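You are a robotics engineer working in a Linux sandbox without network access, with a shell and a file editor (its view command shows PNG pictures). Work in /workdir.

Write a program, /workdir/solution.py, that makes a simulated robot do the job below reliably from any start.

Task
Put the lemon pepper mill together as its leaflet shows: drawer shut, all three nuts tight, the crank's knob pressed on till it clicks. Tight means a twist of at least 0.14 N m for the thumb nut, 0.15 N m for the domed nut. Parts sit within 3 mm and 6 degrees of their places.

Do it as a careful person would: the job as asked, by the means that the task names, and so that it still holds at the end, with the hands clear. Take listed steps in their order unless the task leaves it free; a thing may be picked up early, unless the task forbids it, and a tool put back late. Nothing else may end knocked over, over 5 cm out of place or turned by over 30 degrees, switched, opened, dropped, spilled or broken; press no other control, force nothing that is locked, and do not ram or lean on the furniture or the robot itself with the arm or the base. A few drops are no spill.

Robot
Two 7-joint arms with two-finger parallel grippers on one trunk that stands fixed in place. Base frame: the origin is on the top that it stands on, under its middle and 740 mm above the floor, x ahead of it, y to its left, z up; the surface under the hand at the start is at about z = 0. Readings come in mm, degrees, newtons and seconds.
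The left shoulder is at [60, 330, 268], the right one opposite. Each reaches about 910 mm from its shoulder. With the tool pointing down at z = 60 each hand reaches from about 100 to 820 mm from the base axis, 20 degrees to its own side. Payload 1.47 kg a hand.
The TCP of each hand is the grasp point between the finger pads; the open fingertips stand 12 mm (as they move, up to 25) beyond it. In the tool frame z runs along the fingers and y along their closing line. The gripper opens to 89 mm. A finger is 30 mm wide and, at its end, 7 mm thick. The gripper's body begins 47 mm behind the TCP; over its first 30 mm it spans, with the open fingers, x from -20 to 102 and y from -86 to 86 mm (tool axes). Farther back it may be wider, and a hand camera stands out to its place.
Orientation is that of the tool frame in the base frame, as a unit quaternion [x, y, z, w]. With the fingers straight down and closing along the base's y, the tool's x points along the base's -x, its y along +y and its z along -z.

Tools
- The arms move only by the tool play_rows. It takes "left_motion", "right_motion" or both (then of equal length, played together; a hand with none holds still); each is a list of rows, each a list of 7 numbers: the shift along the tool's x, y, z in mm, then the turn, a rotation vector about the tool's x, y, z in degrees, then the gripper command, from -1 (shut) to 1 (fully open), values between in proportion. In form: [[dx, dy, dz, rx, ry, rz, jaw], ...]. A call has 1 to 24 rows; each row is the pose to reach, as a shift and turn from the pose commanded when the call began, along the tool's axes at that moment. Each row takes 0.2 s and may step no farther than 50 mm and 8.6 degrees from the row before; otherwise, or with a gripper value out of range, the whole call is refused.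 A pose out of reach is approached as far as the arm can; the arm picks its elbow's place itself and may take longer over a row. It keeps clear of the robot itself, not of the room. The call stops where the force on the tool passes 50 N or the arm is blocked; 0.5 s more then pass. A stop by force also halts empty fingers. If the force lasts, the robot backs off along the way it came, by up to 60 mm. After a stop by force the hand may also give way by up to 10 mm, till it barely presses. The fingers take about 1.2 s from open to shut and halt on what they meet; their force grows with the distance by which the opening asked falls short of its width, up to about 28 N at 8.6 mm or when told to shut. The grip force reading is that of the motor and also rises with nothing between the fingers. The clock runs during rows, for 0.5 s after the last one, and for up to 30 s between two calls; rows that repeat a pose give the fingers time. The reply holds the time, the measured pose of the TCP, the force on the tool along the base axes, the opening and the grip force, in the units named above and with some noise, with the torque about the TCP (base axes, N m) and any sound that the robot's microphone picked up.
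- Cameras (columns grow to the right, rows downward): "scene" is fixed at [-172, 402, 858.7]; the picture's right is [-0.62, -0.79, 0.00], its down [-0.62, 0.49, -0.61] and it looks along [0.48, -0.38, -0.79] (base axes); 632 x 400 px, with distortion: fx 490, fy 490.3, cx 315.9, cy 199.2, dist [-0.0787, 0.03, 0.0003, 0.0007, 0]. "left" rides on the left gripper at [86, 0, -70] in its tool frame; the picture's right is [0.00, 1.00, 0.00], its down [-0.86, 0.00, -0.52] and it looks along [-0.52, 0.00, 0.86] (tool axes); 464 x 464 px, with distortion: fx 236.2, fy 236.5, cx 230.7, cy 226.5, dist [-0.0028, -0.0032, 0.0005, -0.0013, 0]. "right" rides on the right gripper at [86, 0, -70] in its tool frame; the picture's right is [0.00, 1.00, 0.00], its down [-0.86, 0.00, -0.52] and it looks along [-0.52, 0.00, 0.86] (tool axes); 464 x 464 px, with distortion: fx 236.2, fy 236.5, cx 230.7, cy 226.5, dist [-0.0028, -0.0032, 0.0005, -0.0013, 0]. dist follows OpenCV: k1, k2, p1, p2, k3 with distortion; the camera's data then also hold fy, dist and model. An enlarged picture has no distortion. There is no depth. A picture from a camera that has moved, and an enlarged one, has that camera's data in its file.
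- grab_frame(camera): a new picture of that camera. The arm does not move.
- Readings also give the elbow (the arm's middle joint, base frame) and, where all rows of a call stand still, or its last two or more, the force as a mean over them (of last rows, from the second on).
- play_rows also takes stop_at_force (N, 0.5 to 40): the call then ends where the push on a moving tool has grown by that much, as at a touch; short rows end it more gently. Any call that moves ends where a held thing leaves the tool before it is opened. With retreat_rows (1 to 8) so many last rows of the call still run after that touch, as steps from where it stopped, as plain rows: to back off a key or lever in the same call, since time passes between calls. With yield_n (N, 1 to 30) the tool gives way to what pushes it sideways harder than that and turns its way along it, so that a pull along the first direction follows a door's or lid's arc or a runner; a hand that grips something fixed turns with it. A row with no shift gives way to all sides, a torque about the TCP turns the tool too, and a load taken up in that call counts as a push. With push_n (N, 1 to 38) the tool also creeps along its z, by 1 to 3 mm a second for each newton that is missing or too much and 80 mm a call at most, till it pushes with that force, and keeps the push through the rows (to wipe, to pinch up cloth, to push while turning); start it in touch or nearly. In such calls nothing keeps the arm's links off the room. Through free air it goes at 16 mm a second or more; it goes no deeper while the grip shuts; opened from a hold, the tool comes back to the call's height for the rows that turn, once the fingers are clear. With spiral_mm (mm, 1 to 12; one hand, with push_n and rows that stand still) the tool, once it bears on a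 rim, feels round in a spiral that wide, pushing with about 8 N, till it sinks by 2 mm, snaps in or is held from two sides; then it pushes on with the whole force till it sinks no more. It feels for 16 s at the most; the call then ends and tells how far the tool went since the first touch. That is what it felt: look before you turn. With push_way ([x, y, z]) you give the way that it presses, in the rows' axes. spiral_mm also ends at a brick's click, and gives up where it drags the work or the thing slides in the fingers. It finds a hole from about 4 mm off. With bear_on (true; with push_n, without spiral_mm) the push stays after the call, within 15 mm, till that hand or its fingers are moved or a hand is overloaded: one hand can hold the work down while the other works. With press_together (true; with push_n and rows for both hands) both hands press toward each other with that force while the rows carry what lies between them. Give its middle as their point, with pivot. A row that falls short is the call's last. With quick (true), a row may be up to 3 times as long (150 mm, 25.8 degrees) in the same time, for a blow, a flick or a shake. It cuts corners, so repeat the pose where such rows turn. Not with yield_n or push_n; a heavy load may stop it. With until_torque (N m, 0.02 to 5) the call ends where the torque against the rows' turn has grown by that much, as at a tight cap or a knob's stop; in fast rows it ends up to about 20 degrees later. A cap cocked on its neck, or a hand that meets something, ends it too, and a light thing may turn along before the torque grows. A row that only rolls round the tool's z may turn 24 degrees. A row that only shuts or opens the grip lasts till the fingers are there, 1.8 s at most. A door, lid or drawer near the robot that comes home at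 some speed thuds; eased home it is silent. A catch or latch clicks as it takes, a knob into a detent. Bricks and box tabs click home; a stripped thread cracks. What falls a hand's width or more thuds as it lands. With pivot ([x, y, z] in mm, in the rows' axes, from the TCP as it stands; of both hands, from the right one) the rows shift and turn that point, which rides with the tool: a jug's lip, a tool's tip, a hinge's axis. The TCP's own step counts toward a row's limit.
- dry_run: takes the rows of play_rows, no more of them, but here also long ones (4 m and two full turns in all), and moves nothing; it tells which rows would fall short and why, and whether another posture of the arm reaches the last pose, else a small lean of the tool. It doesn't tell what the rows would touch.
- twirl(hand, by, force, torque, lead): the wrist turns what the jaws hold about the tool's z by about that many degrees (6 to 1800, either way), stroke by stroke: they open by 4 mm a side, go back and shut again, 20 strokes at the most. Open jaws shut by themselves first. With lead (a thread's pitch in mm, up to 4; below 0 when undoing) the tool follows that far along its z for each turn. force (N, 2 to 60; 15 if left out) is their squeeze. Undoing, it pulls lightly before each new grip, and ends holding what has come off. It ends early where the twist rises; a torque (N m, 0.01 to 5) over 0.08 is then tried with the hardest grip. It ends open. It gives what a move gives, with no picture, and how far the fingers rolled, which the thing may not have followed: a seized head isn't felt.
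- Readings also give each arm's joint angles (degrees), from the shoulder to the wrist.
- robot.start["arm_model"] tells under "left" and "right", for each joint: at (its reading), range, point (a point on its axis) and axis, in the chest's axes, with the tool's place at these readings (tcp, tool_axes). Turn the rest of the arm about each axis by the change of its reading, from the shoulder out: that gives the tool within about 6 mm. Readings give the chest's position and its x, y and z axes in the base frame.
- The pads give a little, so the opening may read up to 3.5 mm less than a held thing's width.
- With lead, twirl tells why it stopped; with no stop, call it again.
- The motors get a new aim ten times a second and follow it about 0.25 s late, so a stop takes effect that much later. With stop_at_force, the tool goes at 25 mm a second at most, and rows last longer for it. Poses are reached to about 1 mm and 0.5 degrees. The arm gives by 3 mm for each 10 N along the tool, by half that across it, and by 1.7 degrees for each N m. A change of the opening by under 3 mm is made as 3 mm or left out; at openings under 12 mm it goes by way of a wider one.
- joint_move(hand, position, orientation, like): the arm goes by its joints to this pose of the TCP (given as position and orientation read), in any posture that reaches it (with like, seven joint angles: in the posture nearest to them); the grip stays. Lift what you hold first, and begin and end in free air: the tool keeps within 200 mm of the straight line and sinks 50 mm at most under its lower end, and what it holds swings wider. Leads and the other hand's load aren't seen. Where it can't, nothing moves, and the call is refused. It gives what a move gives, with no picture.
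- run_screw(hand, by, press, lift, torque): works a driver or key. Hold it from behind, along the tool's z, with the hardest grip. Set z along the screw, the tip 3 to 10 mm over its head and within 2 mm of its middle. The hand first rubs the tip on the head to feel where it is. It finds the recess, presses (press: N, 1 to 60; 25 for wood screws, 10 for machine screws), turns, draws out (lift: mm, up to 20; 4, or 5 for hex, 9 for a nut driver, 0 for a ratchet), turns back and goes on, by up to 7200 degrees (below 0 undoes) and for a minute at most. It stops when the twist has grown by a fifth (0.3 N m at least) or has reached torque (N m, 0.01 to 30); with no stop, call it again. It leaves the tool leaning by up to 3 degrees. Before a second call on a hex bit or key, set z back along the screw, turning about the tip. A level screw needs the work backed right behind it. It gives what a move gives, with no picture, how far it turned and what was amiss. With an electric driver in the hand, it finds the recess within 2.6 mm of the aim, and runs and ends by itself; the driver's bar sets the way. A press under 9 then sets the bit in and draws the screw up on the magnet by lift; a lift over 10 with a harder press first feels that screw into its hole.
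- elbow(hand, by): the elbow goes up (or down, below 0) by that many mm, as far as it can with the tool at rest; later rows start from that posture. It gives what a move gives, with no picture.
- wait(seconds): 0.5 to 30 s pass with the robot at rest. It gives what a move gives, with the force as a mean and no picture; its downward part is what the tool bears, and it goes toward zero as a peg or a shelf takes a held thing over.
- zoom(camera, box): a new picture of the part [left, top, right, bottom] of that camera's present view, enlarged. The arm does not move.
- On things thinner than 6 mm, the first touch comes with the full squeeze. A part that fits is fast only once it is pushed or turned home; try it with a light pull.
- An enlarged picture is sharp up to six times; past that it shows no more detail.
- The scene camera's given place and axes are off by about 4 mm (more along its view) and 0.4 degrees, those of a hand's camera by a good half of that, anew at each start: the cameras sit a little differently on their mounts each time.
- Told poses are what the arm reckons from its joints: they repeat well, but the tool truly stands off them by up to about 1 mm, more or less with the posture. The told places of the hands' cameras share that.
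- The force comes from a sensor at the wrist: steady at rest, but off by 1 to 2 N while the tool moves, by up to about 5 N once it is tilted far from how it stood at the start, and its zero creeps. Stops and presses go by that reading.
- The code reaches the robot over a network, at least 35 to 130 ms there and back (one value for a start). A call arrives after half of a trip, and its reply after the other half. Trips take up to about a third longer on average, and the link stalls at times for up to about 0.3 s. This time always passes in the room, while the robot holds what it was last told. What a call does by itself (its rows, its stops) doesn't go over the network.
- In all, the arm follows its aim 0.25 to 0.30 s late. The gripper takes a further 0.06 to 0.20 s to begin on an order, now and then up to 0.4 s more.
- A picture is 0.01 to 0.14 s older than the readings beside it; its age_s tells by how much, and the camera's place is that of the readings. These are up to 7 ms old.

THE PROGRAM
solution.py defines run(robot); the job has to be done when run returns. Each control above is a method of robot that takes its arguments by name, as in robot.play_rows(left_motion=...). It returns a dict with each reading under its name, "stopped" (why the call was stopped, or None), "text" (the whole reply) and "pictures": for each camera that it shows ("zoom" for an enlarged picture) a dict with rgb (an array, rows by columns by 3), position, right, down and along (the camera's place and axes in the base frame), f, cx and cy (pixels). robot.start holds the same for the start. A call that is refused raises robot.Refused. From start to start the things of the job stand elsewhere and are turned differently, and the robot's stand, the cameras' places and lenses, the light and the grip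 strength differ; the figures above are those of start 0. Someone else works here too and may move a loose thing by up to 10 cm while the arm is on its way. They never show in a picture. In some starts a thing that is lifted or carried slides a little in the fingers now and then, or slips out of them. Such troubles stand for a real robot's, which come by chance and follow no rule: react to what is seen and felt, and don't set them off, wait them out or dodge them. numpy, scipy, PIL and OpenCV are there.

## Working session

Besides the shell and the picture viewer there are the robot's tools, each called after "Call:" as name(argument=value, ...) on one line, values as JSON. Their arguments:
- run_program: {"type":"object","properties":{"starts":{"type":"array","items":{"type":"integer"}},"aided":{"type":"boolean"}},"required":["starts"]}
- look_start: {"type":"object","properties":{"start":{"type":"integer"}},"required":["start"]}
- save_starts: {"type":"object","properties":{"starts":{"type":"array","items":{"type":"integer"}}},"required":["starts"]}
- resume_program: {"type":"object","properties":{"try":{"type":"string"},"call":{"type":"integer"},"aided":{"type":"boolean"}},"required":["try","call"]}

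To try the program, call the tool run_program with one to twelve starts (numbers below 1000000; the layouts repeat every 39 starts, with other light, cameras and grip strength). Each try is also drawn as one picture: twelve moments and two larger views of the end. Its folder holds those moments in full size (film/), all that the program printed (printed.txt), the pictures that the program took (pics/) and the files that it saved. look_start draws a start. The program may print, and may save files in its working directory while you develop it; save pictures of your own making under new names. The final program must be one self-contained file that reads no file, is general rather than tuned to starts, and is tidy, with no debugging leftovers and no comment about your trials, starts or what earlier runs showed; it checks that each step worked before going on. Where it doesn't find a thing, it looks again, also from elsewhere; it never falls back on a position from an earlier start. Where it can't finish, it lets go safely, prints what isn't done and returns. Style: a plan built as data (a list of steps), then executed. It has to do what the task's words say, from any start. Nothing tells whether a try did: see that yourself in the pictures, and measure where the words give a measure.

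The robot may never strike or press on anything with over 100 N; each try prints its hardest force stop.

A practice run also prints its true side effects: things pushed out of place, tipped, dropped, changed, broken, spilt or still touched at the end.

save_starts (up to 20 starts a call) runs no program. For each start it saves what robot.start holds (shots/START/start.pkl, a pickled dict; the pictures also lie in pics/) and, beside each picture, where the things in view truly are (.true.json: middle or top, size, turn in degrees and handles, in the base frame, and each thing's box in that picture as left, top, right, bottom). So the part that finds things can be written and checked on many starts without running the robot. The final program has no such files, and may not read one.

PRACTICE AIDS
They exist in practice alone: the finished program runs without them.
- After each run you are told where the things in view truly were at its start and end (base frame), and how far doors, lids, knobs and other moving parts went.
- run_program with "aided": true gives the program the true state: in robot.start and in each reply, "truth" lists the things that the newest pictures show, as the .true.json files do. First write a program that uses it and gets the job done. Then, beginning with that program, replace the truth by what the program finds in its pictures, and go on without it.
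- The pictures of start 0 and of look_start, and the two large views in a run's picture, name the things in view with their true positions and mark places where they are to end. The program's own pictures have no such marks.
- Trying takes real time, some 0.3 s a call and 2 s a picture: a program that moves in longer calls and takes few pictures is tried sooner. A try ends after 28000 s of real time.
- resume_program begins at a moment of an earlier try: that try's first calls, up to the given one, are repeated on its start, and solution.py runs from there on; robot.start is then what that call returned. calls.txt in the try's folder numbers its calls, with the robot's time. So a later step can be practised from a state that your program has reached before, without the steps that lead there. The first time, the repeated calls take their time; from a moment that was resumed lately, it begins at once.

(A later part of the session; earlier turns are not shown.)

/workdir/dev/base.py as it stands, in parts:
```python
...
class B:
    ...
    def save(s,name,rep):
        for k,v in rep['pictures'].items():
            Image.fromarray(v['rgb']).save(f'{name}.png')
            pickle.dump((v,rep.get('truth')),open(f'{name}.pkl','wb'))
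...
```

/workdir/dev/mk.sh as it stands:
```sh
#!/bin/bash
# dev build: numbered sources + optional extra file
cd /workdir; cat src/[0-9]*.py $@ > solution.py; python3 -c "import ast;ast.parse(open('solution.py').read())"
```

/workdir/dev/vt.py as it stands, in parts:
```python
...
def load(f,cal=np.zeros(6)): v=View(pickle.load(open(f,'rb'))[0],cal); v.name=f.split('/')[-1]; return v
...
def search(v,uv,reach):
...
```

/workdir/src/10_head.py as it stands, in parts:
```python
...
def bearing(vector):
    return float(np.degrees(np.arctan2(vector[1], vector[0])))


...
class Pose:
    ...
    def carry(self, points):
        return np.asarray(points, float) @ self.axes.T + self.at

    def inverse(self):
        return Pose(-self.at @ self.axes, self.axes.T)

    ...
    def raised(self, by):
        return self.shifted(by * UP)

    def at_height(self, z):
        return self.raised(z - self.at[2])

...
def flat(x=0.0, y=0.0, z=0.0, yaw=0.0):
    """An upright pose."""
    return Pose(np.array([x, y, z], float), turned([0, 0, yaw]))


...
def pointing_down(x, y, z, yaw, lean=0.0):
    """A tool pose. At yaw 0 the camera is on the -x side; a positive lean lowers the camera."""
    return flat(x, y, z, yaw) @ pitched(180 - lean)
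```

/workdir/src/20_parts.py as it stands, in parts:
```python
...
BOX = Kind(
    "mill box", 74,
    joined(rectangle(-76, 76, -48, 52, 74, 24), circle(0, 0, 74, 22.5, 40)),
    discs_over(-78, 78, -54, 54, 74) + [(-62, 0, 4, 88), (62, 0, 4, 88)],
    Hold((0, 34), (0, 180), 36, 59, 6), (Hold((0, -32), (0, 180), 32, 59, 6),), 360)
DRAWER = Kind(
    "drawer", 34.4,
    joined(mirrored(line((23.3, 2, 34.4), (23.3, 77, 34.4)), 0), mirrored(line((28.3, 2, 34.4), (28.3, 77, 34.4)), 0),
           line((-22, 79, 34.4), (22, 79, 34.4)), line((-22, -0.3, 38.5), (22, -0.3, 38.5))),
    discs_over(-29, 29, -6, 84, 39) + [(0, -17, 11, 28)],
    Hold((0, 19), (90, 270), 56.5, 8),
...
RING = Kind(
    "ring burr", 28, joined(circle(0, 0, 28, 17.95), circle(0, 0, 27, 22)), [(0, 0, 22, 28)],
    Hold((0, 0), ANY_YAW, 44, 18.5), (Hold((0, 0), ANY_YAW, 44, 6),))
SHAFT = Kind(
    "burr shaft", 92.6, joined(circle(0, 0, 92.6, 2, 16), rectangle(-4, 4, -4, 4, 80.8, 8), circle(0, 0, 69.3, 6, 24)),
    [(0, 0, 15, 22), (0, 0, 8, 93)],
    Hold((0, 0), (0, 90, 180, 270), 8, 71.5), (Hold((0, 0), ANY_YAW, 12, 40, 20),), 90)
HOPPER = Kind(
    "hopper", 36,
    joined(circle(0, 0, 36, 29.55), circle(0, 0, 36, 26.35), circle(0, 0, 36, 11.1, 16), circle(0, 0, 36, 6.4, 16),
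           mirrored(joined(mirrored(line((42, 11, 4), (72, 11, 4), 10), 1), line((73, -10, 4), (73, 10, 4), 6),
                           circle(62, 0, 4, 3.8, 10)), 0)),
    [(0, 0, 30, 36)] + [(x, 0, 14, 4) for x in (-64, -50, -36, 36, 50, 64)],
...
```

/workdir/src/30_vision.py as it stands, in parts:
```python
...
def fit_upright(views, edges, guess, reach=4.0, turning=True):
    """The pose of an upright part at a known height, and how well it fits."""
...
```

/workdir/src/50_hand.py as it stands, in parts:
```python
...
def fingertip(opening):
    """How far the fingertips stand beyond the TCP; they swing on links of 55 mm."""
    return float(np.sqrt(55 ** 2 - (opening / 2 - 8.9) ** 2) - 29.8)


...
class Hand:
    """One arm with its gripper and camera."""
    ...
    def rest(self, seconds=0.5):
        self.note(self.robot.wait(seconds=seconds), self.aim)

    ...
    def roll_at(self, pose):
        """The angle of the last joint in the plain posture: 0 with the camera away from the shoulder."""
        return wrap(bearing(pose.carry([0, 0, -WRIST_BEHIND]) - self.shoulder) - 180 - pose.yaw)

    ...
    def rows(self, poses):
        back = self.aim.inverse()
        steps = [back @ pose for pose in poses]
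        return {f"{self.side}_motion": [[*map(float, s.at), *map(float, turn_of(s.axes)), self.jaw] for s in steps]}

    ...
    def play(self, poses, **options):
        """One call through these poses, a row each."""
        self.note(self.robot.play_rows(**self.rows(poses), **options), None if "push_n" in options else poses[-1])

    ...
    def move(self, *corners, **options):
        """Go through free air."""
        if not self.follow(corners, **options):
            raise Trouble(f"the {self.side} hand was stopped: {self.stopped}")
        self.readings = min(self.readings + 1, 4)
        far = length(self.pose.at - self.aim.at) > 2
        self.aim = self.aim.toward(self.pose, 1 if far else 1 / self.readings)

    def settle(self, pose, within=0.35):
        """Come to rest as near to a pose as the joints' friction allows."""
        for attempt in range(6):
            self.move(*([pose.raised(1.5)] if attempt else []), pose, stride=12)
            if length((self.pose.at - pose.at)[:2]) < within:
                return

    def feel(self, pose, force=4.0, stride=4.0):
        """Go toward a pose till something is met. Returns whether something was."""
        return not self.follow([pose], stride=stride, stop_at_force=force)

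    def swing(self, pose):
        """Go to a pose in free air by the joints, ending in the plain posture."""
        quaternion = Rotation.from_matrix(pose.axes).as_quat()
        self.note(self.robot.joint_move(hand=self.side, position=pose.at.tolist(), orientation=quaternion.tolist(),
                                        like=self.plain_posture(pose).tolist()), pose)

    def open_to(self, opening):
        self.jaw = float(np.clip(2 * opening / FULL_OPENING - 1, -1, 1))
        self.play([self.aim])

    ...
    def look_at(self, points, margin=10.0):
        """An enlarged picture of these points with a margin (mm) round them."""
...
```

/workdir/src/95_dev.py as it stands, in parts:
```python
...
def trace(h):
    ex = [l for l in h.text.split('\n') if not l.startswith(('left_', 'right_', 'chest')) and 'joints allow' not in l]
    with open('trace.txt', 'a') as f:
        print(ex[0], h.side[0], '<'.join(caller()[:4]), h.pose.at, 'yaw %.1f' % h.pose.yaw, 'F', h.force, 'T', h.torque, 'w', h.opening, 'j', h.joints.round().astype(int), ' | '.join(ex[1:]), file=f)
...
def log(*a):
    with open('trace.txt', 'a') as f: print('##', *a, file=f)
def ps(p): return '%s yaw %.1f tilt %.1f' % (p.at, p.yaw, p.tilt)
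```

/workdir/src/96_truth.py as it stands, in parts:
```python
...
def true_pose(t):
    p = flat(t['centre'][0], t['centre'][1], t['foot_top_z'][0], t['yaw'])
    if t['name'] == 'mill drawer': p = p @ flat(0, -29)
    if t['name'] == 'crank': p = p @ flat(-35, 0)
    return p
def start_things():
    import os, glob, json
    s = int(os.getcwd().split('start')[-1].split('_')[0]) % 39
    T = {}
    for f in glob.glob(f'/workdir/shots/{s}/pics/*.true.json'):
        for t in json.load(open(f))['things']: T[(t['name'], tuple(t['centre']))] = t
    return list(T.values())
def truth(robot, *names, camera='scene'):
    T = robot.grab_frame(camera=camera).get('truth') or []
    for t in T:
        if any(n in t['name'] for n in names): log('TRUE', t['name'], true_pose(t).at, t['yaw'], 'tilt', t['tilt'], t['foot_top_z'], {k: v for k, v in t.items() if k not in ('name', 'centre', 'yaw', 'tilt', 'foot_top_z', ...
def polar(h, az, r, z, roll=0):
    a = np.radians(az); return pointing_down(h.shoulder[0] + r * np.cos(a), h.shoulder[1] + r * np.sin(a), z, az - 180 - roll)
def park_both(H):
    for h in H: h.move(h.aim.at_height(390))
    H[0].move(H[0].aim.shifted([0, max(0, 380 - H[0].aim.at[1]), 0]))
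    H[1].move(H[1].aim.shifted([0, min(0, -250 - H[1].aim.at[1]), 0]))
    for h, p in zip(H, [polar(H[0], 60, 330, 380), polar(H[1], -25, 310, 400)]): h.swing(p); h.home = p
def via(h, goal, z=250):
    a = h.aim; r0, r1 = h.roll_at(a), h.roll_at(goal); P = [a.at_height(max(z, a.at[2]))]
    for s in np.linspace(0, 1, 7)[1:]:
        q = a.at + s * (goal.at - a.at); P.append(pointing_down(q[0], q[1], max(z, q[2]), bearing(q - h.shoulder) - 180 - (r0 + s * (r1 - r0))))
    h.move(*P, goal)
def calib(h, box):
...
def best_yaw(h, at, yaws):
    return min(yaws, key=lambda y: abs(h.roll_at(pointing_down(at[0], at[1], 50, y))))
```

```bash
cd /workdir && cat >> src/96_truth.py <<'EOF'
def save_state(name, H, **kw):
    pickle.dump(dict(err=[h.mount_error for h in H], jaw=[h.jaw for h in H], kw={k: (v.at, v.axes) for k, v in kw.items()}), open('/workdir/dev/st_%s.pkl' % name, 'wb')); log('SAVED', name)
def load_state(name, H):
    d = pickle.load(open('/workdir/dev/st_%s.pkl' % name, 'rb'))
    for h, e, j, p in zip(H, d['err'], d['jaw'], [polar(H[0], 60, 330, 380), polar(H[1], -25, 310, 400)]): h.mount_error = e; h.jaw = j; h.home = p
    return {k: Pose(*v) for k, v in d['kw'].items()}
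def xmeasure(h, kind, pose, reach=4.0):
    v = h.look_at(pose.carry(kind.edges[:, 0])); p, q = fit_upright([v], kind.edges, pose, reach, turning=kind.symmetry > 0)
    log('measure', kind.name, ps(p), 'q %.2f' % q, 'moved', p.at - pose.at); return p
def xpick(h, kind, pose, yaws=None, hold=None, z=250):
    hold = hold or kind.hold
    at = pose.carry([*hold.at, 0]); rel = best_yaw(h, at, [pose.yaw + y for y in (yaws or hold.yaws)]) - pose.yaw
    G = pointing_down(*hold.at, hold.tips + fingertip(hold.width), rel)
    up = kind.height + 12 - hold.tips
    via(h, (pose @ G).raised(up), z); h.open_to(hold.width + hold.spare)
    pose = xmeasure(h, kind, pose)
    h.move((pose @ G).raised(up)); log('met', h.feel((pose @ G).raised(1.5), 5)); h.settle(pose @ G); h.open_to(0)
    pose = xmeasure(h, kind, pose, 2.0)
    return h.pose.inverse() @ pose
EOF
cat > src/x_drawer.py <<'EOF'
def run(robot):
    H=[Hand(robot,'left'),Hand(robot,'right')]; park_both(H)
    T={t['name']:true_pose(t) for t in start_things()}
    h=H[0]; boxl=calib(h,T['mill box']); h.move(h.aim.at_height(330)); h.swing(h.home)
    h=H[1]; box=calib(h,T['mill box'])
    held=xpick(h,DRAWER,T['mill drawer'],yaws=[90])
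    log('held',ps(held))
    def tool(y,z): return box@flat(0,-48+y,8+z)@held.inverse()
    via(h,tool(-96,60),110); truth(robot,'drawer')
    xmeasure(h,DRAWER,h.pose@held,2)
    h.feel(tool(-96,2.5)); h.settle(tool(-86,2.5)); save_state('a',H,box=box,boxl=boxl,held=held)
    log('ledge',h.feel(tool(-86,-3),3,0.4)); h.rest(); z=(box.inverse()@h.pose@held).at[2]-8; log('z',z); truth(robot,'drawer','box')
    h.settle(tool(-86,z+0.9)); log(ps(box.inverse()@h.pose@held))
    met=h.feel(tool(-78,z+0.9),3,0.5); log('mouth',met,ps(box.inverse()@h.pose@held))
    if not met:
        met=h.feel(tool(-39,z+0.6),4,2); log('in',met,ps(box.inverse()@h.pose@held))
    truth(robot,'drawer','box')
    if met: return
    h.open_to(68); h.move(h.aim.raised(50)); truth(robot,'drawer','box')
    yaw=h.aim.yaw
    def push(y,z): return pointing_down(*box.carry([0,-48-26-16+y,z]),yaw)
    h.move(push(-48,90)); h.open_to(0); h.feel(push(-48,38)); 
    log('push',h.feel(push(-4,38),4,2),ps(box.inverse()@h.pose)); truth(robot,'drawer','box')
    log('push',h.feel(push(4,38),3,.5),ps(box.inverse()@h.pose)); truth(robot,'drawer','box')
    h.move(push(-10,38),push(-10,160)); xmeasure(h,BOX,box)
    save_state('b',H,box=box,boxl=boxl)
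EOF
dev/mk.sh src/x_drawer.py; cat > dev/tr.sh <<'EOF'
#!/bin/bash
# show trace of newest (or given) run without joints
d=$(ls -d /workdir/runs/${1:-[0-9]}* | tail -1); echo $d
sed -E 's/ j \[[^]]*\]//; s/follow<//; s/  +/ /g' $d/trace.txt | grep -v ' rest<\| __init__' | cut -c1-${2:-260}
EOF
chmod +x dev/tr.sh
```

```text
(no output)
```

Call:
run_program(starts=[37], aided=true)

```text
start 37: the program crashed; ended at 64 s after 34 calls; force stops 0; side effects: none; picture: runs/013_start37/film.png
truly, at the start (base frame, mm): mill box middle [289.0, 43.0, 44.0], turned -92.0 degrees; mill drawer middle [85.0, 182.0, 20.0], turned 53.0 degrees; ring burr middle [371.0, 348.0, 14.0], turned -160.0 degrees; burr shaft middle [289.0, 277.0, 46.0], turned 37.0 degrees; copper hopper middle [378.0, 224.0, 18.0], turned 83.0 degrees; setting collar middle [151.0, -14.0, 7.0], turned 61.0 degrees; crank middle [145.0, -102.0, 12.0], turned -15.0 degrees; thumb nut middle [253.0, -143.0, 8.0], turned 49.0 degrees; thumb nut middle [245.0, -75.0, 8.0], turned 145.0 degrees; domed nut middle [375.0, -27.0, 10.0], turned 98.0 degrees; crank knob middle [421.0, -78.0, 17.0], turned -57.0 degrees; leaflet middle [565.0, 43.0, 133.0], turned -90.0 degrees; juice glass middle [300.0, -360.0, 31.0], turned -90.0 degrees
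truly, at the end (base frame, mm): mill box middle [289.0, 43.0, 44.0], turned -92.0 degrees; mill drawer middle [85.0, 182.0, 20.0], turned 53.0 degrees; ring burr middle [371.0, 348.0, 14.0], turned -160.0 degrees; burr shaft middle [289.0, 277.0, 46.0], turned 37.0 degrees; copper hopper middle [378.0, 224.0, 18.0], turned 83.0 degrees; setting collar middle [151.0, -14.0, 7.0], turned 61.0 degrees; crank middle [145.0, -102.0, 12.0], turned -15.0 degrees; thumb nut middle [245.0, -75.0, 8.0], turned 145.0 degrees; domed nut middle [375.0, -27.0, 10.0], turned 98.0 degrees; crank knob middle [421.0, -78.0, 17.0], turned -57.0 degrees
Traceback (most recent call last):
  File "solution.py", line 589, in run
    held=xpick(h,DRAWER,T['mill drawer'],yaws=[90])
  File "solution.py", line 579, in xpick
    via(h, (pose @ G).raised(up), z); h.open_to(hold.width + hold.spare)
    ~~~^^^^^^^^^^^^^^^^^^^^^^^^^^^^^
  File "solution.py", line 553, in via
    h.move(*P, goal)
    ~~~~~~^^^^^^^^^^
  File "solution.py", line 450, in move
    if not self.follow(corners, **options):
           ~~~~~~~~~~~^^^^^^^^^^^^^^^^^^^^
  File "solution.py", line 445, in follow
    raise Trouble(f"the {self.side} arm fell short of its pose")
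<run_path>.Trouble: the right arm fell short of its pose
```

```bash
cd /workdir && dev/tr.sh | grep -v 'calib \[.*yaw.*F\|park\|PIC' | tail -n 70
```

```text
/workdir/runs/013_start37
## calib [-1.92 0.38 -0.34 -0.19 0.16 0.21] [289.22 42.8 0. ] yaw -92.2 tilt 0.0 0.96875
## [289.16 42.76 0. ] yaw -92.2 tilt 0.0 0.9852941176470589
## [289.33 42.81 0. ] yaw -92.2 tilt 0.0 0.9411764705882353
## [289.22 42.77 0. ] yaw -92.3 tilt 0.0 0.9779411764705882
## [289.23 42.85 0. ] yaw -92.3 tilt 0.0 0.9926470588235294
t: 34.9 l move [298.6 46.8 330. ] yaw 18.6 F [-0.1 0.1 -0.1] T [-0.01 -0.01 -0.01] w 88.8 
t: 38.2 l swing [224.5 616.6 379.7] yaw -119.7 F [0. 0.2 0. ] T [-0.02 0. -0.01] w 88.8 
## calib [-1.83 -0.23 -0.09 0.03 -0.18 0.19] [289.53 42.56 0. ] yaw -92.4 tilt 0.0 0.9558823529411765
## [289.51 42.48 0. ] yaw -92.4 tilt 0.0 0.9926470588235294
## [289.55 42.58 0. ] yaw -92.4 tilt 0.0 1.0
## [289.54 42.52 0. ] yaw -92.4 tilt 0.0 0.9779411764705882
## [289.52 42.59 0. ] yaw -92.4 tilt 0.0 0.8602941176470589
t: 63.8 r move<via<xpick [144.8 141.5 249.9] yaw 139.9 F [-0.1 0.1 0. ] T [-0.01 -0.01 0. ] w 88.8 right hand out of reach, approached as far as the arm can: row 11 (row 11: the arm would meet the other arm; short by 6.0 mm and 0.0 degrees)
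```

```bash
cd /workdir && python3 - <<'EOF'
from PIL import Image
import glob
W=Image.new('RGB',(474*4,300*5))
for i,s in enumerate(range(0,40,2)):
    f=glob.glob(f'shots/{s}/pics/*scene.png')[0]
    W.paste(Image.open(f).convert('RGB').resize((474,300)),(474*(i%4),300*(i//4)))
W.save('dev/m.png')
EOF
```

```text
(no output)
```

View /workdir/dev/m.png

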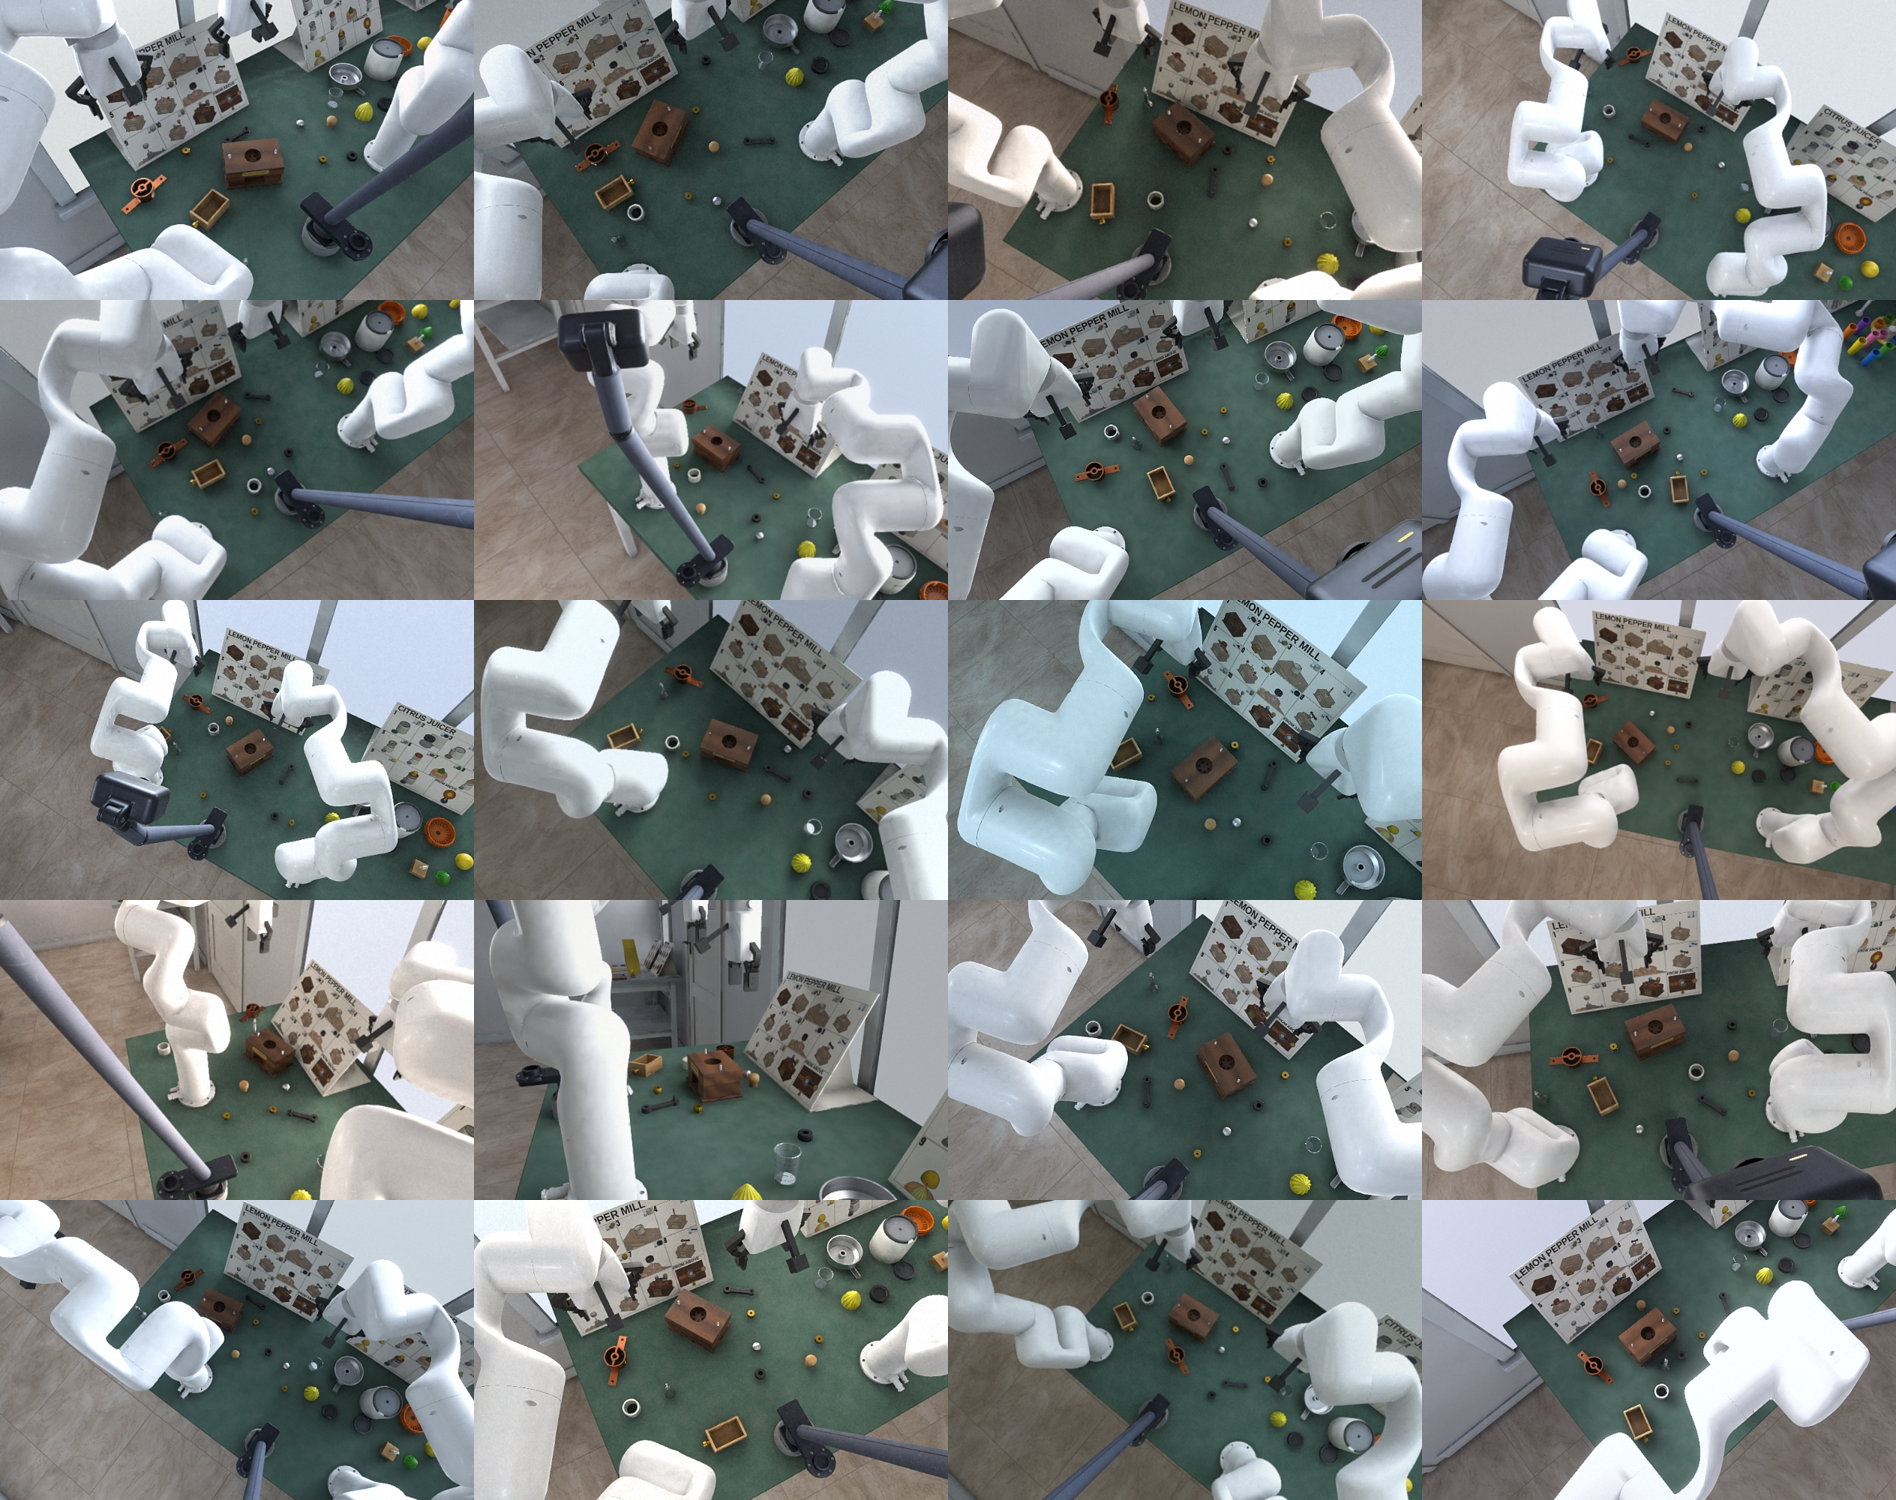

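```bash
cd /workdir && sed -i 's/polar(H\[0\], 60, 330, 380), polar(H\[1\], -25, 310, 400)/polar(H[0], 70, 480, 400), polar(H[1], -70, 480, 400)/' src/96_truth.py && dev/mk.sh src/x_drawer.py
```

```text
(no output)
```

Call:
run_program(starts=[37], aided=true)

```text
start 37: the program crashed; ended at 67 s after 35 calls; force stops 0; side effects: none; picture: runs/014_start37/film.png
truly, at the start (base frame, mm): mill box middle [289.0, 43.0, 44.0], turned -92.0 degrees; mill drawer middle [85.0, 182.0, 20.0], turned 53.0 degrees; ring burr middle [371.0, 348.0, 14.0], turned -160.0 degrees; burr shaft middle [289.0, 277.0, 46.0], turned 37.0 degrees; copper hopper middle [378.0, 224.0, 18.0], turned 83.0 degrees; setting collar middle [151.0, -14.0, 7.0], turned 61.0 degrees; crank middle [145.0, -102.0, 12.0], turned -15.0 degrees; thumb nut middle [253.0, -143.0, 8.0], turned 49.0 degrees; thumb nut middle [245.0, -75.0, 8.0], turned 145.0 degrees; domed nut middle [375.0, -27.0, 10.0], turned 98.0 degrees; crank knob middle [421.0, -78.0, 17.0], turned -57.0 degrees; leaflet middle [565.0, 43.0, 133.0], turned -90.0 degrees; juice glass middle [300.0, -360.0, 31.0], turned -90.0 degrees
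truly, at the end (base frame, mm): mill box middle [289.0, 43.0, 44.0], turned -92.0 degrees; mill drawer middle [85.0, 182.0, 20.0], turned 53.0 degrees; ring burr middle [371.0, 348.0, 14.0], turned -160.0 degrees; burr shaft middle [289.0, 277.0, 46.0], turned 37.0 degrees; copper hopper middle [378.0, 224.0, 18.0], turned 83.0 degrees; setting collar middle [151.0, -14.0, 7.0], turned 61.0 degrees; crank middle [145.0, -102.0, 12.0], turned -15.0 degrees; thumb nut middle [245.0, -75.0, 8.0], turned 145.0 degrees; domed nut middle [375.0, -27.0, 10.0], turned 98.0 degrees; crank knob middle [421.0, -78.0, 17.0], turned -57.0 degrees
Traceback (most recent call last):
  File "solution.py", line 589, in run
    held=xpick(h,DRAWER,T['mill drawer'],yaws=[90])
  File "solution.py", line 579, in xpick
    via(h, (pose @ G).raised(up), z); h.open_to(hold.width + hold.spare)
    ~~~^^^^^^^^^^^^^^^^^^^^^^^^^^^^^
  File "solution.py", line 553, in via
    h.move(*P, goal)
    ~~~~~~^^^^^^^^^^
  File "solution.py", line 450, in move
    if not self.follow(corners, **options):
           ~~~~~~~~~~~^^^^^^^^^^^^^^^^^^^^
  File "solution.py", line 445, in follow
    raise Trouble(f"the {self.side} arm fell short of its pose")
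<run_path>.Trouble: the right arm fell short of its pose
```

```bash
cd /workdir && dev/tr.sh | grep -v 'calib \[.*yaw.*F\|park\|PIC' | tail -n 70
```

```text
/workdir/runs/014_start37
## calib [-1.02 0.46 -0.39 -0.15 -0.14 0.42] [289.39 42.79 0. ] yaw -92.6 tilt 0.0 0.9797794117647058
## [289.39 42.92 0. ] yaw -92.6 tilt 0.0 0.9926470588235294
## [289.3 42.76 0. ] yaw -92.5 tilt 0.0 0.9338235294117647
## [289.35 42.79 0. ] yaw -92.6 tilt 0.0 0.9852941176470589
## [289.48 42.76 0. ] yaw -92.6 tilt 0.0 0.9926470588235294
t: 36.7 l move [297.9 46.2 330.3] yaw 18.8 F [ 0.3 0.2 -0.1] T [-0.04 0.05 0. ] w 88.8 
t: 40.1 l swing [224.3 781.3 399.7] yaw -110.0 F [ 0.3 -0.1 -0.4] T [ 0.03 0.05 -0.01] w 88.8 
## calib [-1.88 -0.08 -0.14 0.07 -0.12 0.04] [289.55 42.57 0. ] yaw -92.2 tilt 0.0 0.9632352941176471
## [289.51 42.36 0. ] yaw -92.2 tilt 0.0 1.0
## [289.59 42.59 0. ] yaw -92.2 tilt 0.0 1.0
## [289.65 42.55 0. ] yaw -92.2 tilt 0.0 0.9926470588235294
## [289.47 42.62 0. ] yaw -92.2 tilt 0.0 0.8602941176470589
t: 66.9 r move<via<xpick [108.7 165.7 250. ] yaw 141.8 F [-0.1 -0.2 0.2] T [ 0.02 -0.01 0.01] w 88.8 right hand out of reach, approached as far as the arm can: row 14 (row 14: the arm would meet the other arm; short by 19.0 mm and 1.0 degrees)
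```

```bash
cd /workdir && cat > src/x_probe.py <<'EOF'
def run(robot):
    import re
    H=[Hand(robot,'left'),Hand(robot,'right')]; park_both(H)
    for h,o,sg in ((H[1],H[0],1),(H[0],H[1],-1)):
        h.open_to(60)
        h.swing(polar(h,sg*50,400,300))
        for paz,pr in ((20,480),(70,480),(70,330),(110,480),(150,480)):
            try: o.swing(polar(o,sg*paz,pr,400))
            except robot.Refused as e: print('ref',paz,str(e)[:100]); continue
            out=[]
            for az in (-105,-80,-55,-30,0):
                res=[]
                for z,rel in ((40,0),(40,90),(40,-90),(130,0)):
                    P=[]
                    RS=list(range(260,70,-10))
                    for r in RS:
                        p=polar(o,sg*az,r,z,rel); P.append(p)
                    if abs(h.roll_at(P[-1]))>160: res.append('--'); continue
                    mid=pointing_down(*((h.aim.at+P[0].at)/2),bearing((h.aim.at+P[0].at)/2-h.shoulder)-180-h.roll_at(P[0])/2)
                    t=robot.dry_run(**h.rows([mid]+P))['text']
                    m=re.search(r'rows? (\d+)',t)
                    res.append('%d%s'%(RS[max(0,int(m.group(1))-2)],'o' if 'other arm' in t[:200] else 'x') if 'fall short' in t else 'ok')
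                    if paz==20 and az==-80 and z==130: log(t)
                out.append('%d:%s'%(az,'/'.join(res)))
            print(h.side,'park',paz,pr,o.joints.round(),' '.join(out))
        o.swing(o.home); h.swing(h.home)
EOF
dev/mk.sh src/x_probe.py
```

```text
(no output)
```

Call:
run_program(starts=[37], aided=true)

```text
start 37: the program ran to its end; ended at 66 s after 174 calls; force stops 0; side effects: none; picture: runs/015_start37/film.png
truly, at the start (base frame, mm): mill box middle [289.0, 43.0, 44.0], turned -92.0 degrees; mill drawer middle [85.0, 182.0, 20.0], turned 53.0 degrees; ring burr middle [371.0, 348.0, 14.0], turned -160.0 degrees; burr shaft middle [289.0, 277.0, 46.0], turned 37.0 degrees; copper hopper middle [378.0, 224.0, 18.0], turned 83.0 degrees; setting collar middle [151.0, -14.0, 7.0], turned 61.0 degrees; crank middle [145.0, -102.0, 12.0], turned -15.0 degrees; thumb nut middle [253.0, -143.0, 8.0], turned 49.0 degrees; thumb nut middle [245.0, -75.0, 8.0], turned 145.0 degrees; domed nut middle [375.0, -27.0, 10.0], turned 98.0 degrees; crank knob middle [421.0, -78.0, 17.0], turned -57.0 degrees; leaflet middle [565.0, 43.0, 133.0], turned -90.0 degrees; juice glass middle [300.0, -360.0, 31.0], turned -90.0 degrees
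truly, at the end (base frame, mm): mill box middle [289.0, 43.0, 44.0], turned -92.0 degrees; mill drawer middle [85.0, 182.0, 20.0], turned 53.0 degrees; ring burr middle [371.0, 348.0, 14.0], turned -160.0 degrees; burr shaft middle [289.0, 277.0, 46.0], turned 37.0 degrees; copper hopper middle [378.0, 224.0, 18.0], turned 83.0 degrees; setting collar middle [151.0, -14.0, 7.0], turned 61.0 degrees; crank middle [145.0, -102.0, 12.0], turned -15.0 degrees; thumb nut middle [253.0, -143.0, 8.0], turned 49.0 degrees; thumb nut middle [245.0, -75.0, 8.0], turned 145.0 degrees; domed nut middle [375.0, -27.0, 10.0], turned 98.0 degrees; crank knob middle [421.0, -78.0, 17.0], turned -57.0 degrees; drive spindle middle [195.0, -750.0, 39.0], turned -90.0 degrees; spindle holder middle [195.0, -750.0, 12.0], turned -90.0 degrees; juicer base middle [281.0, -625.0, 54.0], turned -90.0 degrees; small lemon half middle [300.0, -890.0, 18.0], turned -90.0 degrees; pulp strainer middle [355.0, -775.0, 15.0], turned -90.0 degrees
right park 20 480 [-29.   2.   9.  86.  -0.  92.   0.] -105:--/260x/260x/-- -80:--/160o/160o/-- -55:170o/170o/170o/180o -30:150o/180o/150o/160o 0:140o/--/160o/150o
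right park 70 480 [-53.   2. -18.  86.   1.  92.  -0.] -105:--/260x/260x/-- -80:--/140x/140x/-- -55:160o/160o/160o/180o -30:170o/180o/170o/180o 0:170o/--/160o/160o
right park 70 330 [-68. -27.  -1. 114.  -1.  93.   1.] -105:--/260x/260x/-- -80:--/150o/150o/-- -55:160o/160o/160o/180o -30:170o/180o/170o/180o 0:170o/--/170o/180o
right park 110 480 [-104.    2.   -7.   86.    0.   92.   -0.] -105:--/260x/260x/-- -80:--/140x/140x/-- -55:110x/140x/140x/110o -30:120o/150x/150x/130o 0:160o/--/160o/180o
right park 150 480 [-146.    2.   -4.   86.    0.   92.   -0.] -105:--/260x/260x/-- -80:--/140x/140x/-- -55:110o/140x/140x/120o -30:120x/150x/150x/110o 0:120x/--/150x/130o
left park 20 480 [-27.   2.   8.  86.  -1.  92.   0.] -105:--/260x/260x/-- -80:--/160o/160o/-- -55:170o/170o/170o/180o -30:150o/150o/180o/160o 0:140o/160o/--/150o
left park 70 480 [-52.   3. -19.  86.   1.  92.  -1.] -105:--/260x/260x/-- -80:--/140x/140x/-- -55:160o/160o/160o/180o -30:170o/170o/180o/180o 0:170o/160o/--/160o
left park 70 330 [-69. -27.  -1. 114.  -0.  93.   1.] -105:--/260x/260x/-- -80:--/150o/150o/-- -55:160o/160o/160o/180o -30:170o/170o/180o/180o 0:170o/170o/--/180o
left park 110 480 [-100.    2.  -10.   86.    0.   92.   -0.] -105:--/260x/260x/-- -80:--/140x/140x/-- -55:110o/140x/140x/120o -30:130o/150x/150x/150o 0:170o/170o/--/180o
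left park 150 480 [-140.    2.  -10.   86.    0.   92.   -0.] -105:--/260x/260x/-- -80:--/140x/140x/-- -55:110o/140x/140x/120o -30:120x/150x/150x/110o 0:120x/150x/--/130o
```

```bash
cd /workdir && sed -i 's/polar(H\[0\], 70, 480, 400), polar(H\[1\], -70, 480, 400)/polar(H[0], 140, 450, 400), polar(H[1], -140, 450, 400)/' src/96_truth.py && python3 - <<'EOF'
s=open('/workdir/src/96_truth.py').read()
s=s.replace("h.swing(p); h.home = p","h.home = p; park(h)")
s+='''
def park(h):
    sg = 1 if h.side == 'left' else -1
    h.move(h.aim.at_height(max(h.aim.at[2], 300)))
    h.swing(polar(h, sg * 30, 330, 400)); h.swing(polar(h, sg * 85, 400, 400)); h.swing(h.home)
def unpark(h):
    sg = 1 if h.side == 'left' else -1
    h.swing(polar(h, sg * 60, 350, 400)); h.swing(polar(h, sg * -10, 300, 350))
'''
open('/workdir/src/96_truth.py','w').write(s)
s=open('/workdir/src/x_drawer.py').read()
s=s.replace("h=H[0]; boxl=calib(h,T['mill box']); h.move(h.aim.at_height(330)); h.swing(h.home)","h=H[0]; unpark(h); boxl=calib(h,T['mill box']); park(h)").replace("h=H[1]; box","h=H[1]; unpark(h); box")
open('/workdir/src/x_drawer.py','w').write(s)
EOF
dev/mk.sh src/x_drawer.py
```

```text
(no output)
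```

Call:
run_program(starts=[37], aided=true)

```text
start 37: the program ran to its end; ended at 158 s after 91 calls; force stops 0; side effects: none; picture: runs/016_start37/film.png
truly, at the start (base frame, mm): mill box middle [289.0, 43.0, 44.0], turned -92.0 degrees; mill drawer middle [85.0, 182.0, 20.0], turned 53.0 degrees; ring burr middle [371.0, 348.0, 14.0], turned -160.0 degrees; burr shaft middle [289.0, 277.0, 46.0], turned 37.0 degrees; copper hopper middle [378.0, 224.0, 18.0], turned 83.0 degrees; setting collar middle [151.0, -14.0, 7.0], turned 61.0 degrees; crank middle [145.0, -102.0, 12.0], turned -15.0 degrees; thumb nut middle [253.0, -143.0, 8.0], turned 49.0 degrees; thumb nut middle [245.0, -75.0, 8.0], turned 145.0 degrees; domed nut middle [375.0, -27.0, 10.0], turned 98.0 degrees; crank knob middle [421.0, -78.0, 17.0], turned -57.0 degrees; leaflet middle [565.0, 43.0, 133.0], turned -90.0 degrees; juice glass middle [300.0, -360.0, 31.0], turned -90.0 degrees
truly, at the end (base frame, mm): mill box middle [289.0, 43.0, 44.0], turned -92.0 degrees; mill drawer middle [271.0, 43.0, 28.0], turned -92.0 degrees; ring burr middle [371.0, 348.0, 14.0], turned -160.0 degrees; burr shaft middle [289.0, 277.0, 46.0], turned 37.0 degrees; copper hopper middle [378.0, 224.0, 18.0], turned 83.0 degrees; setting collar middle [151.0, -14.0, 7.0], turned 61.0 degrees; crank middle [145.0, -102.0, 12.0], turned -15.0 degrees; thumb nut middle [253.0, -143.0, 8.0], turned 49.0 degrees; thumb nut middle [245.0, -75.0, 8.0], turned 145.0 degrees; domed nut middle [375.0, -27.0, 10.0], turned 98.0 degrees; crank knob middle [421.0, -78.0, 17.0], turned -57.0 degrees; leaflet middle [565.0, 43.0, 133.0], turned -90.0 degrees
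```

```bash
cd /workdir && dev/tr.sh | grep -v 'calib \[.*yaw.*F\|park\|PIC' | tail -n 70
```

```text
/workdir/runs/016_start37
## calib [-1.89 0.53 -0.42 -0.14 0.11 0.27] [289.42 42.85 0. ] yaw -92.3 tilt 0.0 0.9632352941176471
## [289.43 42.93 0. ] yaw -92.3 tilt 0.0 0.9926470588235294
## [289.41 42.83 0. ] yaw -92.3 tilt 0.0 0.8970588235294118
## [289.38 42.87 0. ] yaw -92.3 tilt 0.0 0.9926470588235294
## [289.48 42.81 0. ] yaw -92.3 tilt 0.0 0.9926470588235294
## calib [-1.52 -0.3 -0.17 0.03 -0.28 0.2 ] [289.56 42.58 0. ] yaw -92.4 tilt 0.0 0.9577205882352942
## [289.49 42.34 0. ] yaw -92.4 tilt 0.0 1.0
## [289.62 42.64 0. ] yaw -92.4 tilt 0.0 1.0
## [289.8 42.52 0. ] yaw -92.4 tilt 0.0 0.9779411764705882
## [289.35 42.74 0. ] yaw -92.4 tilt 0.0 0.8602941176470589
t: 91.6 r move<via<xpick [ 92.5 176. 68.9] yaw 142.9 F [ 0. -0.2 0.3] T [0.03 0. 0.01] w 88.8 
t: 92.8 r open_to<xpick [ 92.3 175.3 67.9] yaw 142.9 F [-0.2 0. 0. ] T [-0.01 -0.03 0.01] w 72.9 
## measure drawer [108.85 164.08 0. ] yaw 52.7 tilt 0.0 q 1.00 moved [ 0.69 -0.47 0. ]
t: 94.8 r move<xpick [ 93.8 175. 67.9] yaw 142.9 F [-0.1 -0.2 0.1] T [0.03 0. 0. ] w 72.9 
t: 97.5 r feel<xpick [ 93.8 175.7 30.9] yaw 142.9 F [ 0.1 -0.3 0.2] T [0.05 0.02 0. ] w 72.9 
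## met False
t: 98.3 r move<settle<xpick [ 93.5 175.3 29.4] yaw 142.9 F [ 0. -0.1 0. ] T [0.02 0.01 0. ] w 72.9 
t: 99.3 r move<settle<xpick [ 93.6 175.4 29.4] yaw 142.9 F [ 0.1 -0.3 -0.1] T [0.05 0.01 0. ] w 72.9 
t: 101.3 r open_to<xpick [ 93.6 175.6 29.6] yaw 142.9 F [ 0.1 -0.1 0.3] T [0.03 0. 0.01] w 56.4 
## measure drawer [108.8 163.9 0. ] yaw 52.8 tilt 0.0 q 0.86 moved [-0.05 -0.18 0. ]
## held [19.2 0.04 29.59] yaw 90.1 tilt 179.7
t: 107.9 r move<via [143. 85.2 109.5] yaw -66.3 F [ 0. -0.2 -0.7] T [0.04 0.01 0.01] w 56.4 
t: 110.5 r move<via [164.5 47.9 97.4] yaw -2.7 F [ 0. 0.1 -0.5] T [0. 0.01 0.01] w 56.4 
## TRUE mill drawer [146.04 48.52 68. ] -93.0 tilt 0 [68.0, 107.0] {}
## measure drawer [145.39 48.78 67.81] yaw -92.9 tilt 0.0 q 0.76 moved [ 0.06 -0.19 0. ]
t: 115.4 r feel [164.2 47.8 40.2] yaw -2.3 F [ 0. 0. -0.3] T [0. 0.01 0.01] w 56.4 
t: 116.2 r move<settle [174.3 47.4 40. ] yaw -2.3 F [ 0. -0.2 -0.4] T [0.02 0.01 0. ] w 56.4 
t: 117.2 r move<settle [174.3 47.3 40.8] yaw -2.3 F [ 0. 0. -0.6] T [0. 0.01 0.01] w 56.4 
t: 118.3 r move<settle [174.4 47.3 39.5] yaw -2.3 F [ 0.1 -0.2 -0.4] T [0.03 0.03 0.01] w 56.4 
t: 119.3 r move<settle [174.4 47.3 40.3] yaw -2.3 F [-0.1 -0.1 -0.5] T [0.02 0. 0. ] w 56.4 
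t: 120.3 r move<settle [174.7 47.1 40.2] yaw -2.2 F [ 0. -0.2 -0.3] T [0.03 0.02 0. ] w 56.4 
## SAVED a
t: 122.5 r feel [175.5 47. 37.8] yaw -2.3 F [-0.1 -0.5 0.3] T [ 0.03 0. -0.01] w 56.4 stopped in row 8 (right hand): the force on the tool changed by as much as was asked; the commanded pose now lies on the row's line, as far along as the tool got
## ledge True
t: 123.5 r rest [175.5 47. 37.8] yaw -2.3 F [ 0.2 -0.6 0.1] T [0.04 0.02 0. ] w 56.4 
## z 0.17511888480305515
## TRUE mill box [289. 43. 0.] -92.0 tilt 0 [0.0, 88.0] {}
## TRUE mill drawer [157.02 48.01 8. ] -92.0 tilt 0 [8.0, 47.0] {}
t: 124.5 r move<settle [174.2 46.7 38.6] yaw -2.3 F [ 0.1 -0.1 -0.5] T [0.01 0.02 0. ] w 56.4 
t: 125.5 r move<settle [174.8 48. 39. ] yaw -2.3 F [ 0.1 -0.2 -0.5] T [0.04 0.02 0.01] w 56.4 
t: 126.5 r move<settle [174.7 47.9 38.6] yaw -2.3 F [ 0.1 -0.3 -0.5] T [0.05 0.03 0.01] w 56.4 
t: 127.5 r move<settle [174.6 47.6 38.5] yaw -2.3 F [ 0. -0.1 -0.4] T [0.02 0.01 0.01] w 56.4 
t: 128.6 r move<settle [174.6 47.5 38.4] yaw -2.3 F [ 0. -0.2 -0.5] T [0.03 0.02 0.01] w 56.4 
## [ -0.2 -134.27 8.81] yaw 0.1 tilt 0.1
t: 132.6 r feel [183.1 47.4 38.1] yaw -2.3 F [ 0. -0.1 -0.2] T [0.01 0.01 0. ] w 56.4 
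## mouth False [ -0.46 -125.77 8.51] yaw 0.1 tilt 0.1
t: 137.2 r feel [221.5 44.9 38.4] yaw -2.3 F [ 0.1 -0.2 -0.7] T [0.03 0.02 0. ] w 56.4 
## in False [ 0.41 -87.3 8.81] yaw 0.1 tilt 0.1
## TRUE mill box [289. 43. 0.] -92.0 tilt 0 [0.0, 88.0] {}
## TRUE mill drawer [203.02 46.01 9. ] -92.0 tilt 0 [9.0, 48.0] {}
t: 138.5 r open_to [221.5 44.8 38.3] yaw -2.3 F [ 0. -0.2 -0.1] T [0.04 0. 0. ] w 68.3 
t: 139.6 r move [221.8 45.3 88.6] yaw -2.4 F [ 0.2 -0.1 0.1] T [0.01 0.03 0. ] w 68.3 
## TRUE mill box [289. 43. 0.] -92.0 tilt 0 [0.0, 88.0] {}
## TRUE mill drawer [203.02 46.01 8. ] -92.0 tilt 0 [8.0, 47.0] {}
t: 140.7 r move [150.9 47.6 89.2] yaw -2.5 F [ 0.1 -0.5 0. ] T [0.07 0.02 0.01] w 68.3 
t: 142.7 r open_to [151.4 47.9 89.4] yaw -2.5 F [ 0.1 -0.4 0.1] T [0.06 0.02 0.01] w 0.0 
t: 145.9 r feel [151.3 48.2 37.8] yaw -2.5 F [ 0.1 -0.3 0.1] T [0.05 0.02 0.01] w 0.0 
t: 151.2 r feel [195.3 46.4 38.2] yaw -2.5 F [ 0.1 -0.1 0.1] T [0.02 0.03 0. ] w 0.0 
## push False [ 0.19 -94.33 38.2 ] yaw 89.9 tilt 179.7
## TRUE mill box [289. 43. 0.] -92.0 tilt 0 [0.0, 88.0] {}
## TRUE mill drawer [236.02 44.01 8. ] -92.0 tilt 0 [8.0, 47.0] {}
t: 155.0 r feel [201.5 46. 37.9] yaw -2.5 F [-0.9 -0.1 0.2] T [0.02 0.02 0.01] w 0.0 stopped in row 16 (right hand): the force on the tool changed by as much as was asked; the commanded pose now lies on the row's line, as far along as the tool got
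## push True [ 0.33 -88.12 37.9 ] yaw 89.9 tilt 179.7
## TRUE mill box [289. 43. 0.] -92.0 tilt 0 [0.0, 88.0] {}
## TRUE mill drawer [242.02 44.01 8. ] -92.0 tilt 0 [8.0, 47.0] {}
t: 156.9 r move [190. 47.2 160.5] yaw -2.5 F [ 0. -0.2 0.1] T [0.03 0.01 0. ] w 0.0 
## measure mill box [289.64 42.22 0. ] yaw -92.4 tilt 0.0 q 0.60 moved [ 0.09 -0.36 0. ]
## SAVED b
```

```bash
cd /workdir && tail -2 runs/016_start37/calls.txt && cat >> src/96_truth.py <<'EOF'
def xinsert(robot, h, kind, held, box, place, mouth, off=(0, 0), z=250, sym=None, force=4):
    sym = sym or kind.symmetry or 15
    k = min(range(0, 360, int(sym)), key=lambda a: abs(h.roll_at(box @ place @ flat(0, 0, 0, a) @ held.inverse())))
    place = place @ flat(0, 0, 0, k)
    def tool(dz): return box @ place @ flat(off[0], off[1], dz) @ held.inverse()
    def where(): return ps((box @ place).inverse() @ h.pose @ held)
    via(h, tool(mouth + 40), z)
    p = xmeasure(h, kind, h.pose @ held, 2); log('in hand', ps(h.pose.inverse() @ p), 'was', ps(held))
    xmeasure(h, BOX, box)
    h.move(tool(mouth + 8)); h.settle(tool(mouth + 2.5)); log(where())
    met = h.feel(tool(mouth - 3), force, 1); log('mouth', met, where())
    if met:
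        h.play([h.aim] * 3, push_n=4, spiral_mm=3); log('spiral', where())
    met = h.feel(tool(-3), force, 2); log('seat', met, where())
    return tool, where
EOF
cat > src/x_2.py <<'EOF'
def run(robot):
    H=[Hand(robot,'left'),Hand(robot,'right')]; S=load_state('b',H); box=S['boxl']
    T={t['name']:true_pose(t) for t in start_things()}
    park(H[1]); h=H[0]; unpark(h)
    held=xpick(h,RING,T['ring burr'])
    xinsert(robot,h,RING,held,box,flat(0,0,56),18,off=(1.0,0.5),z=200)
    h.open_to(56); h.move(h.aim.raised(60)); xmeasure(h,RING,box@flat(0,0,56)); truth(robot,'box','ring')
    held=xpick(h,SHAFT,T['burr shaft'])
    xinsert(robot,h,SHAFT,held,box,flat(0,0,56),28,z=230)
    h.open_to(30); h.move(h.aim.raised(40)); xmeasure(h,SHAFT,h.pose.raised(-40)@held); truth(robot,'box','ring','shaft')
    held=xpick(h,HOPPER,T['copper hopper'],yaws=[0,180])
    xinsert(robot,h,HOPPER,held,box,flat(0,0,74),75,z=230)
    h.open_to(75); h.move(h.aim.raised(80)); xmeasure(h,HOPPER,h.pose.raised(-80)@held); truth(robot,'box','ring','shaft','hopper')
    save_state('c',H,**S)
EOF
dev/mk.sh src/x_2.py
```

```text
90 158.0 s wait
91 158.0 s zoom
```

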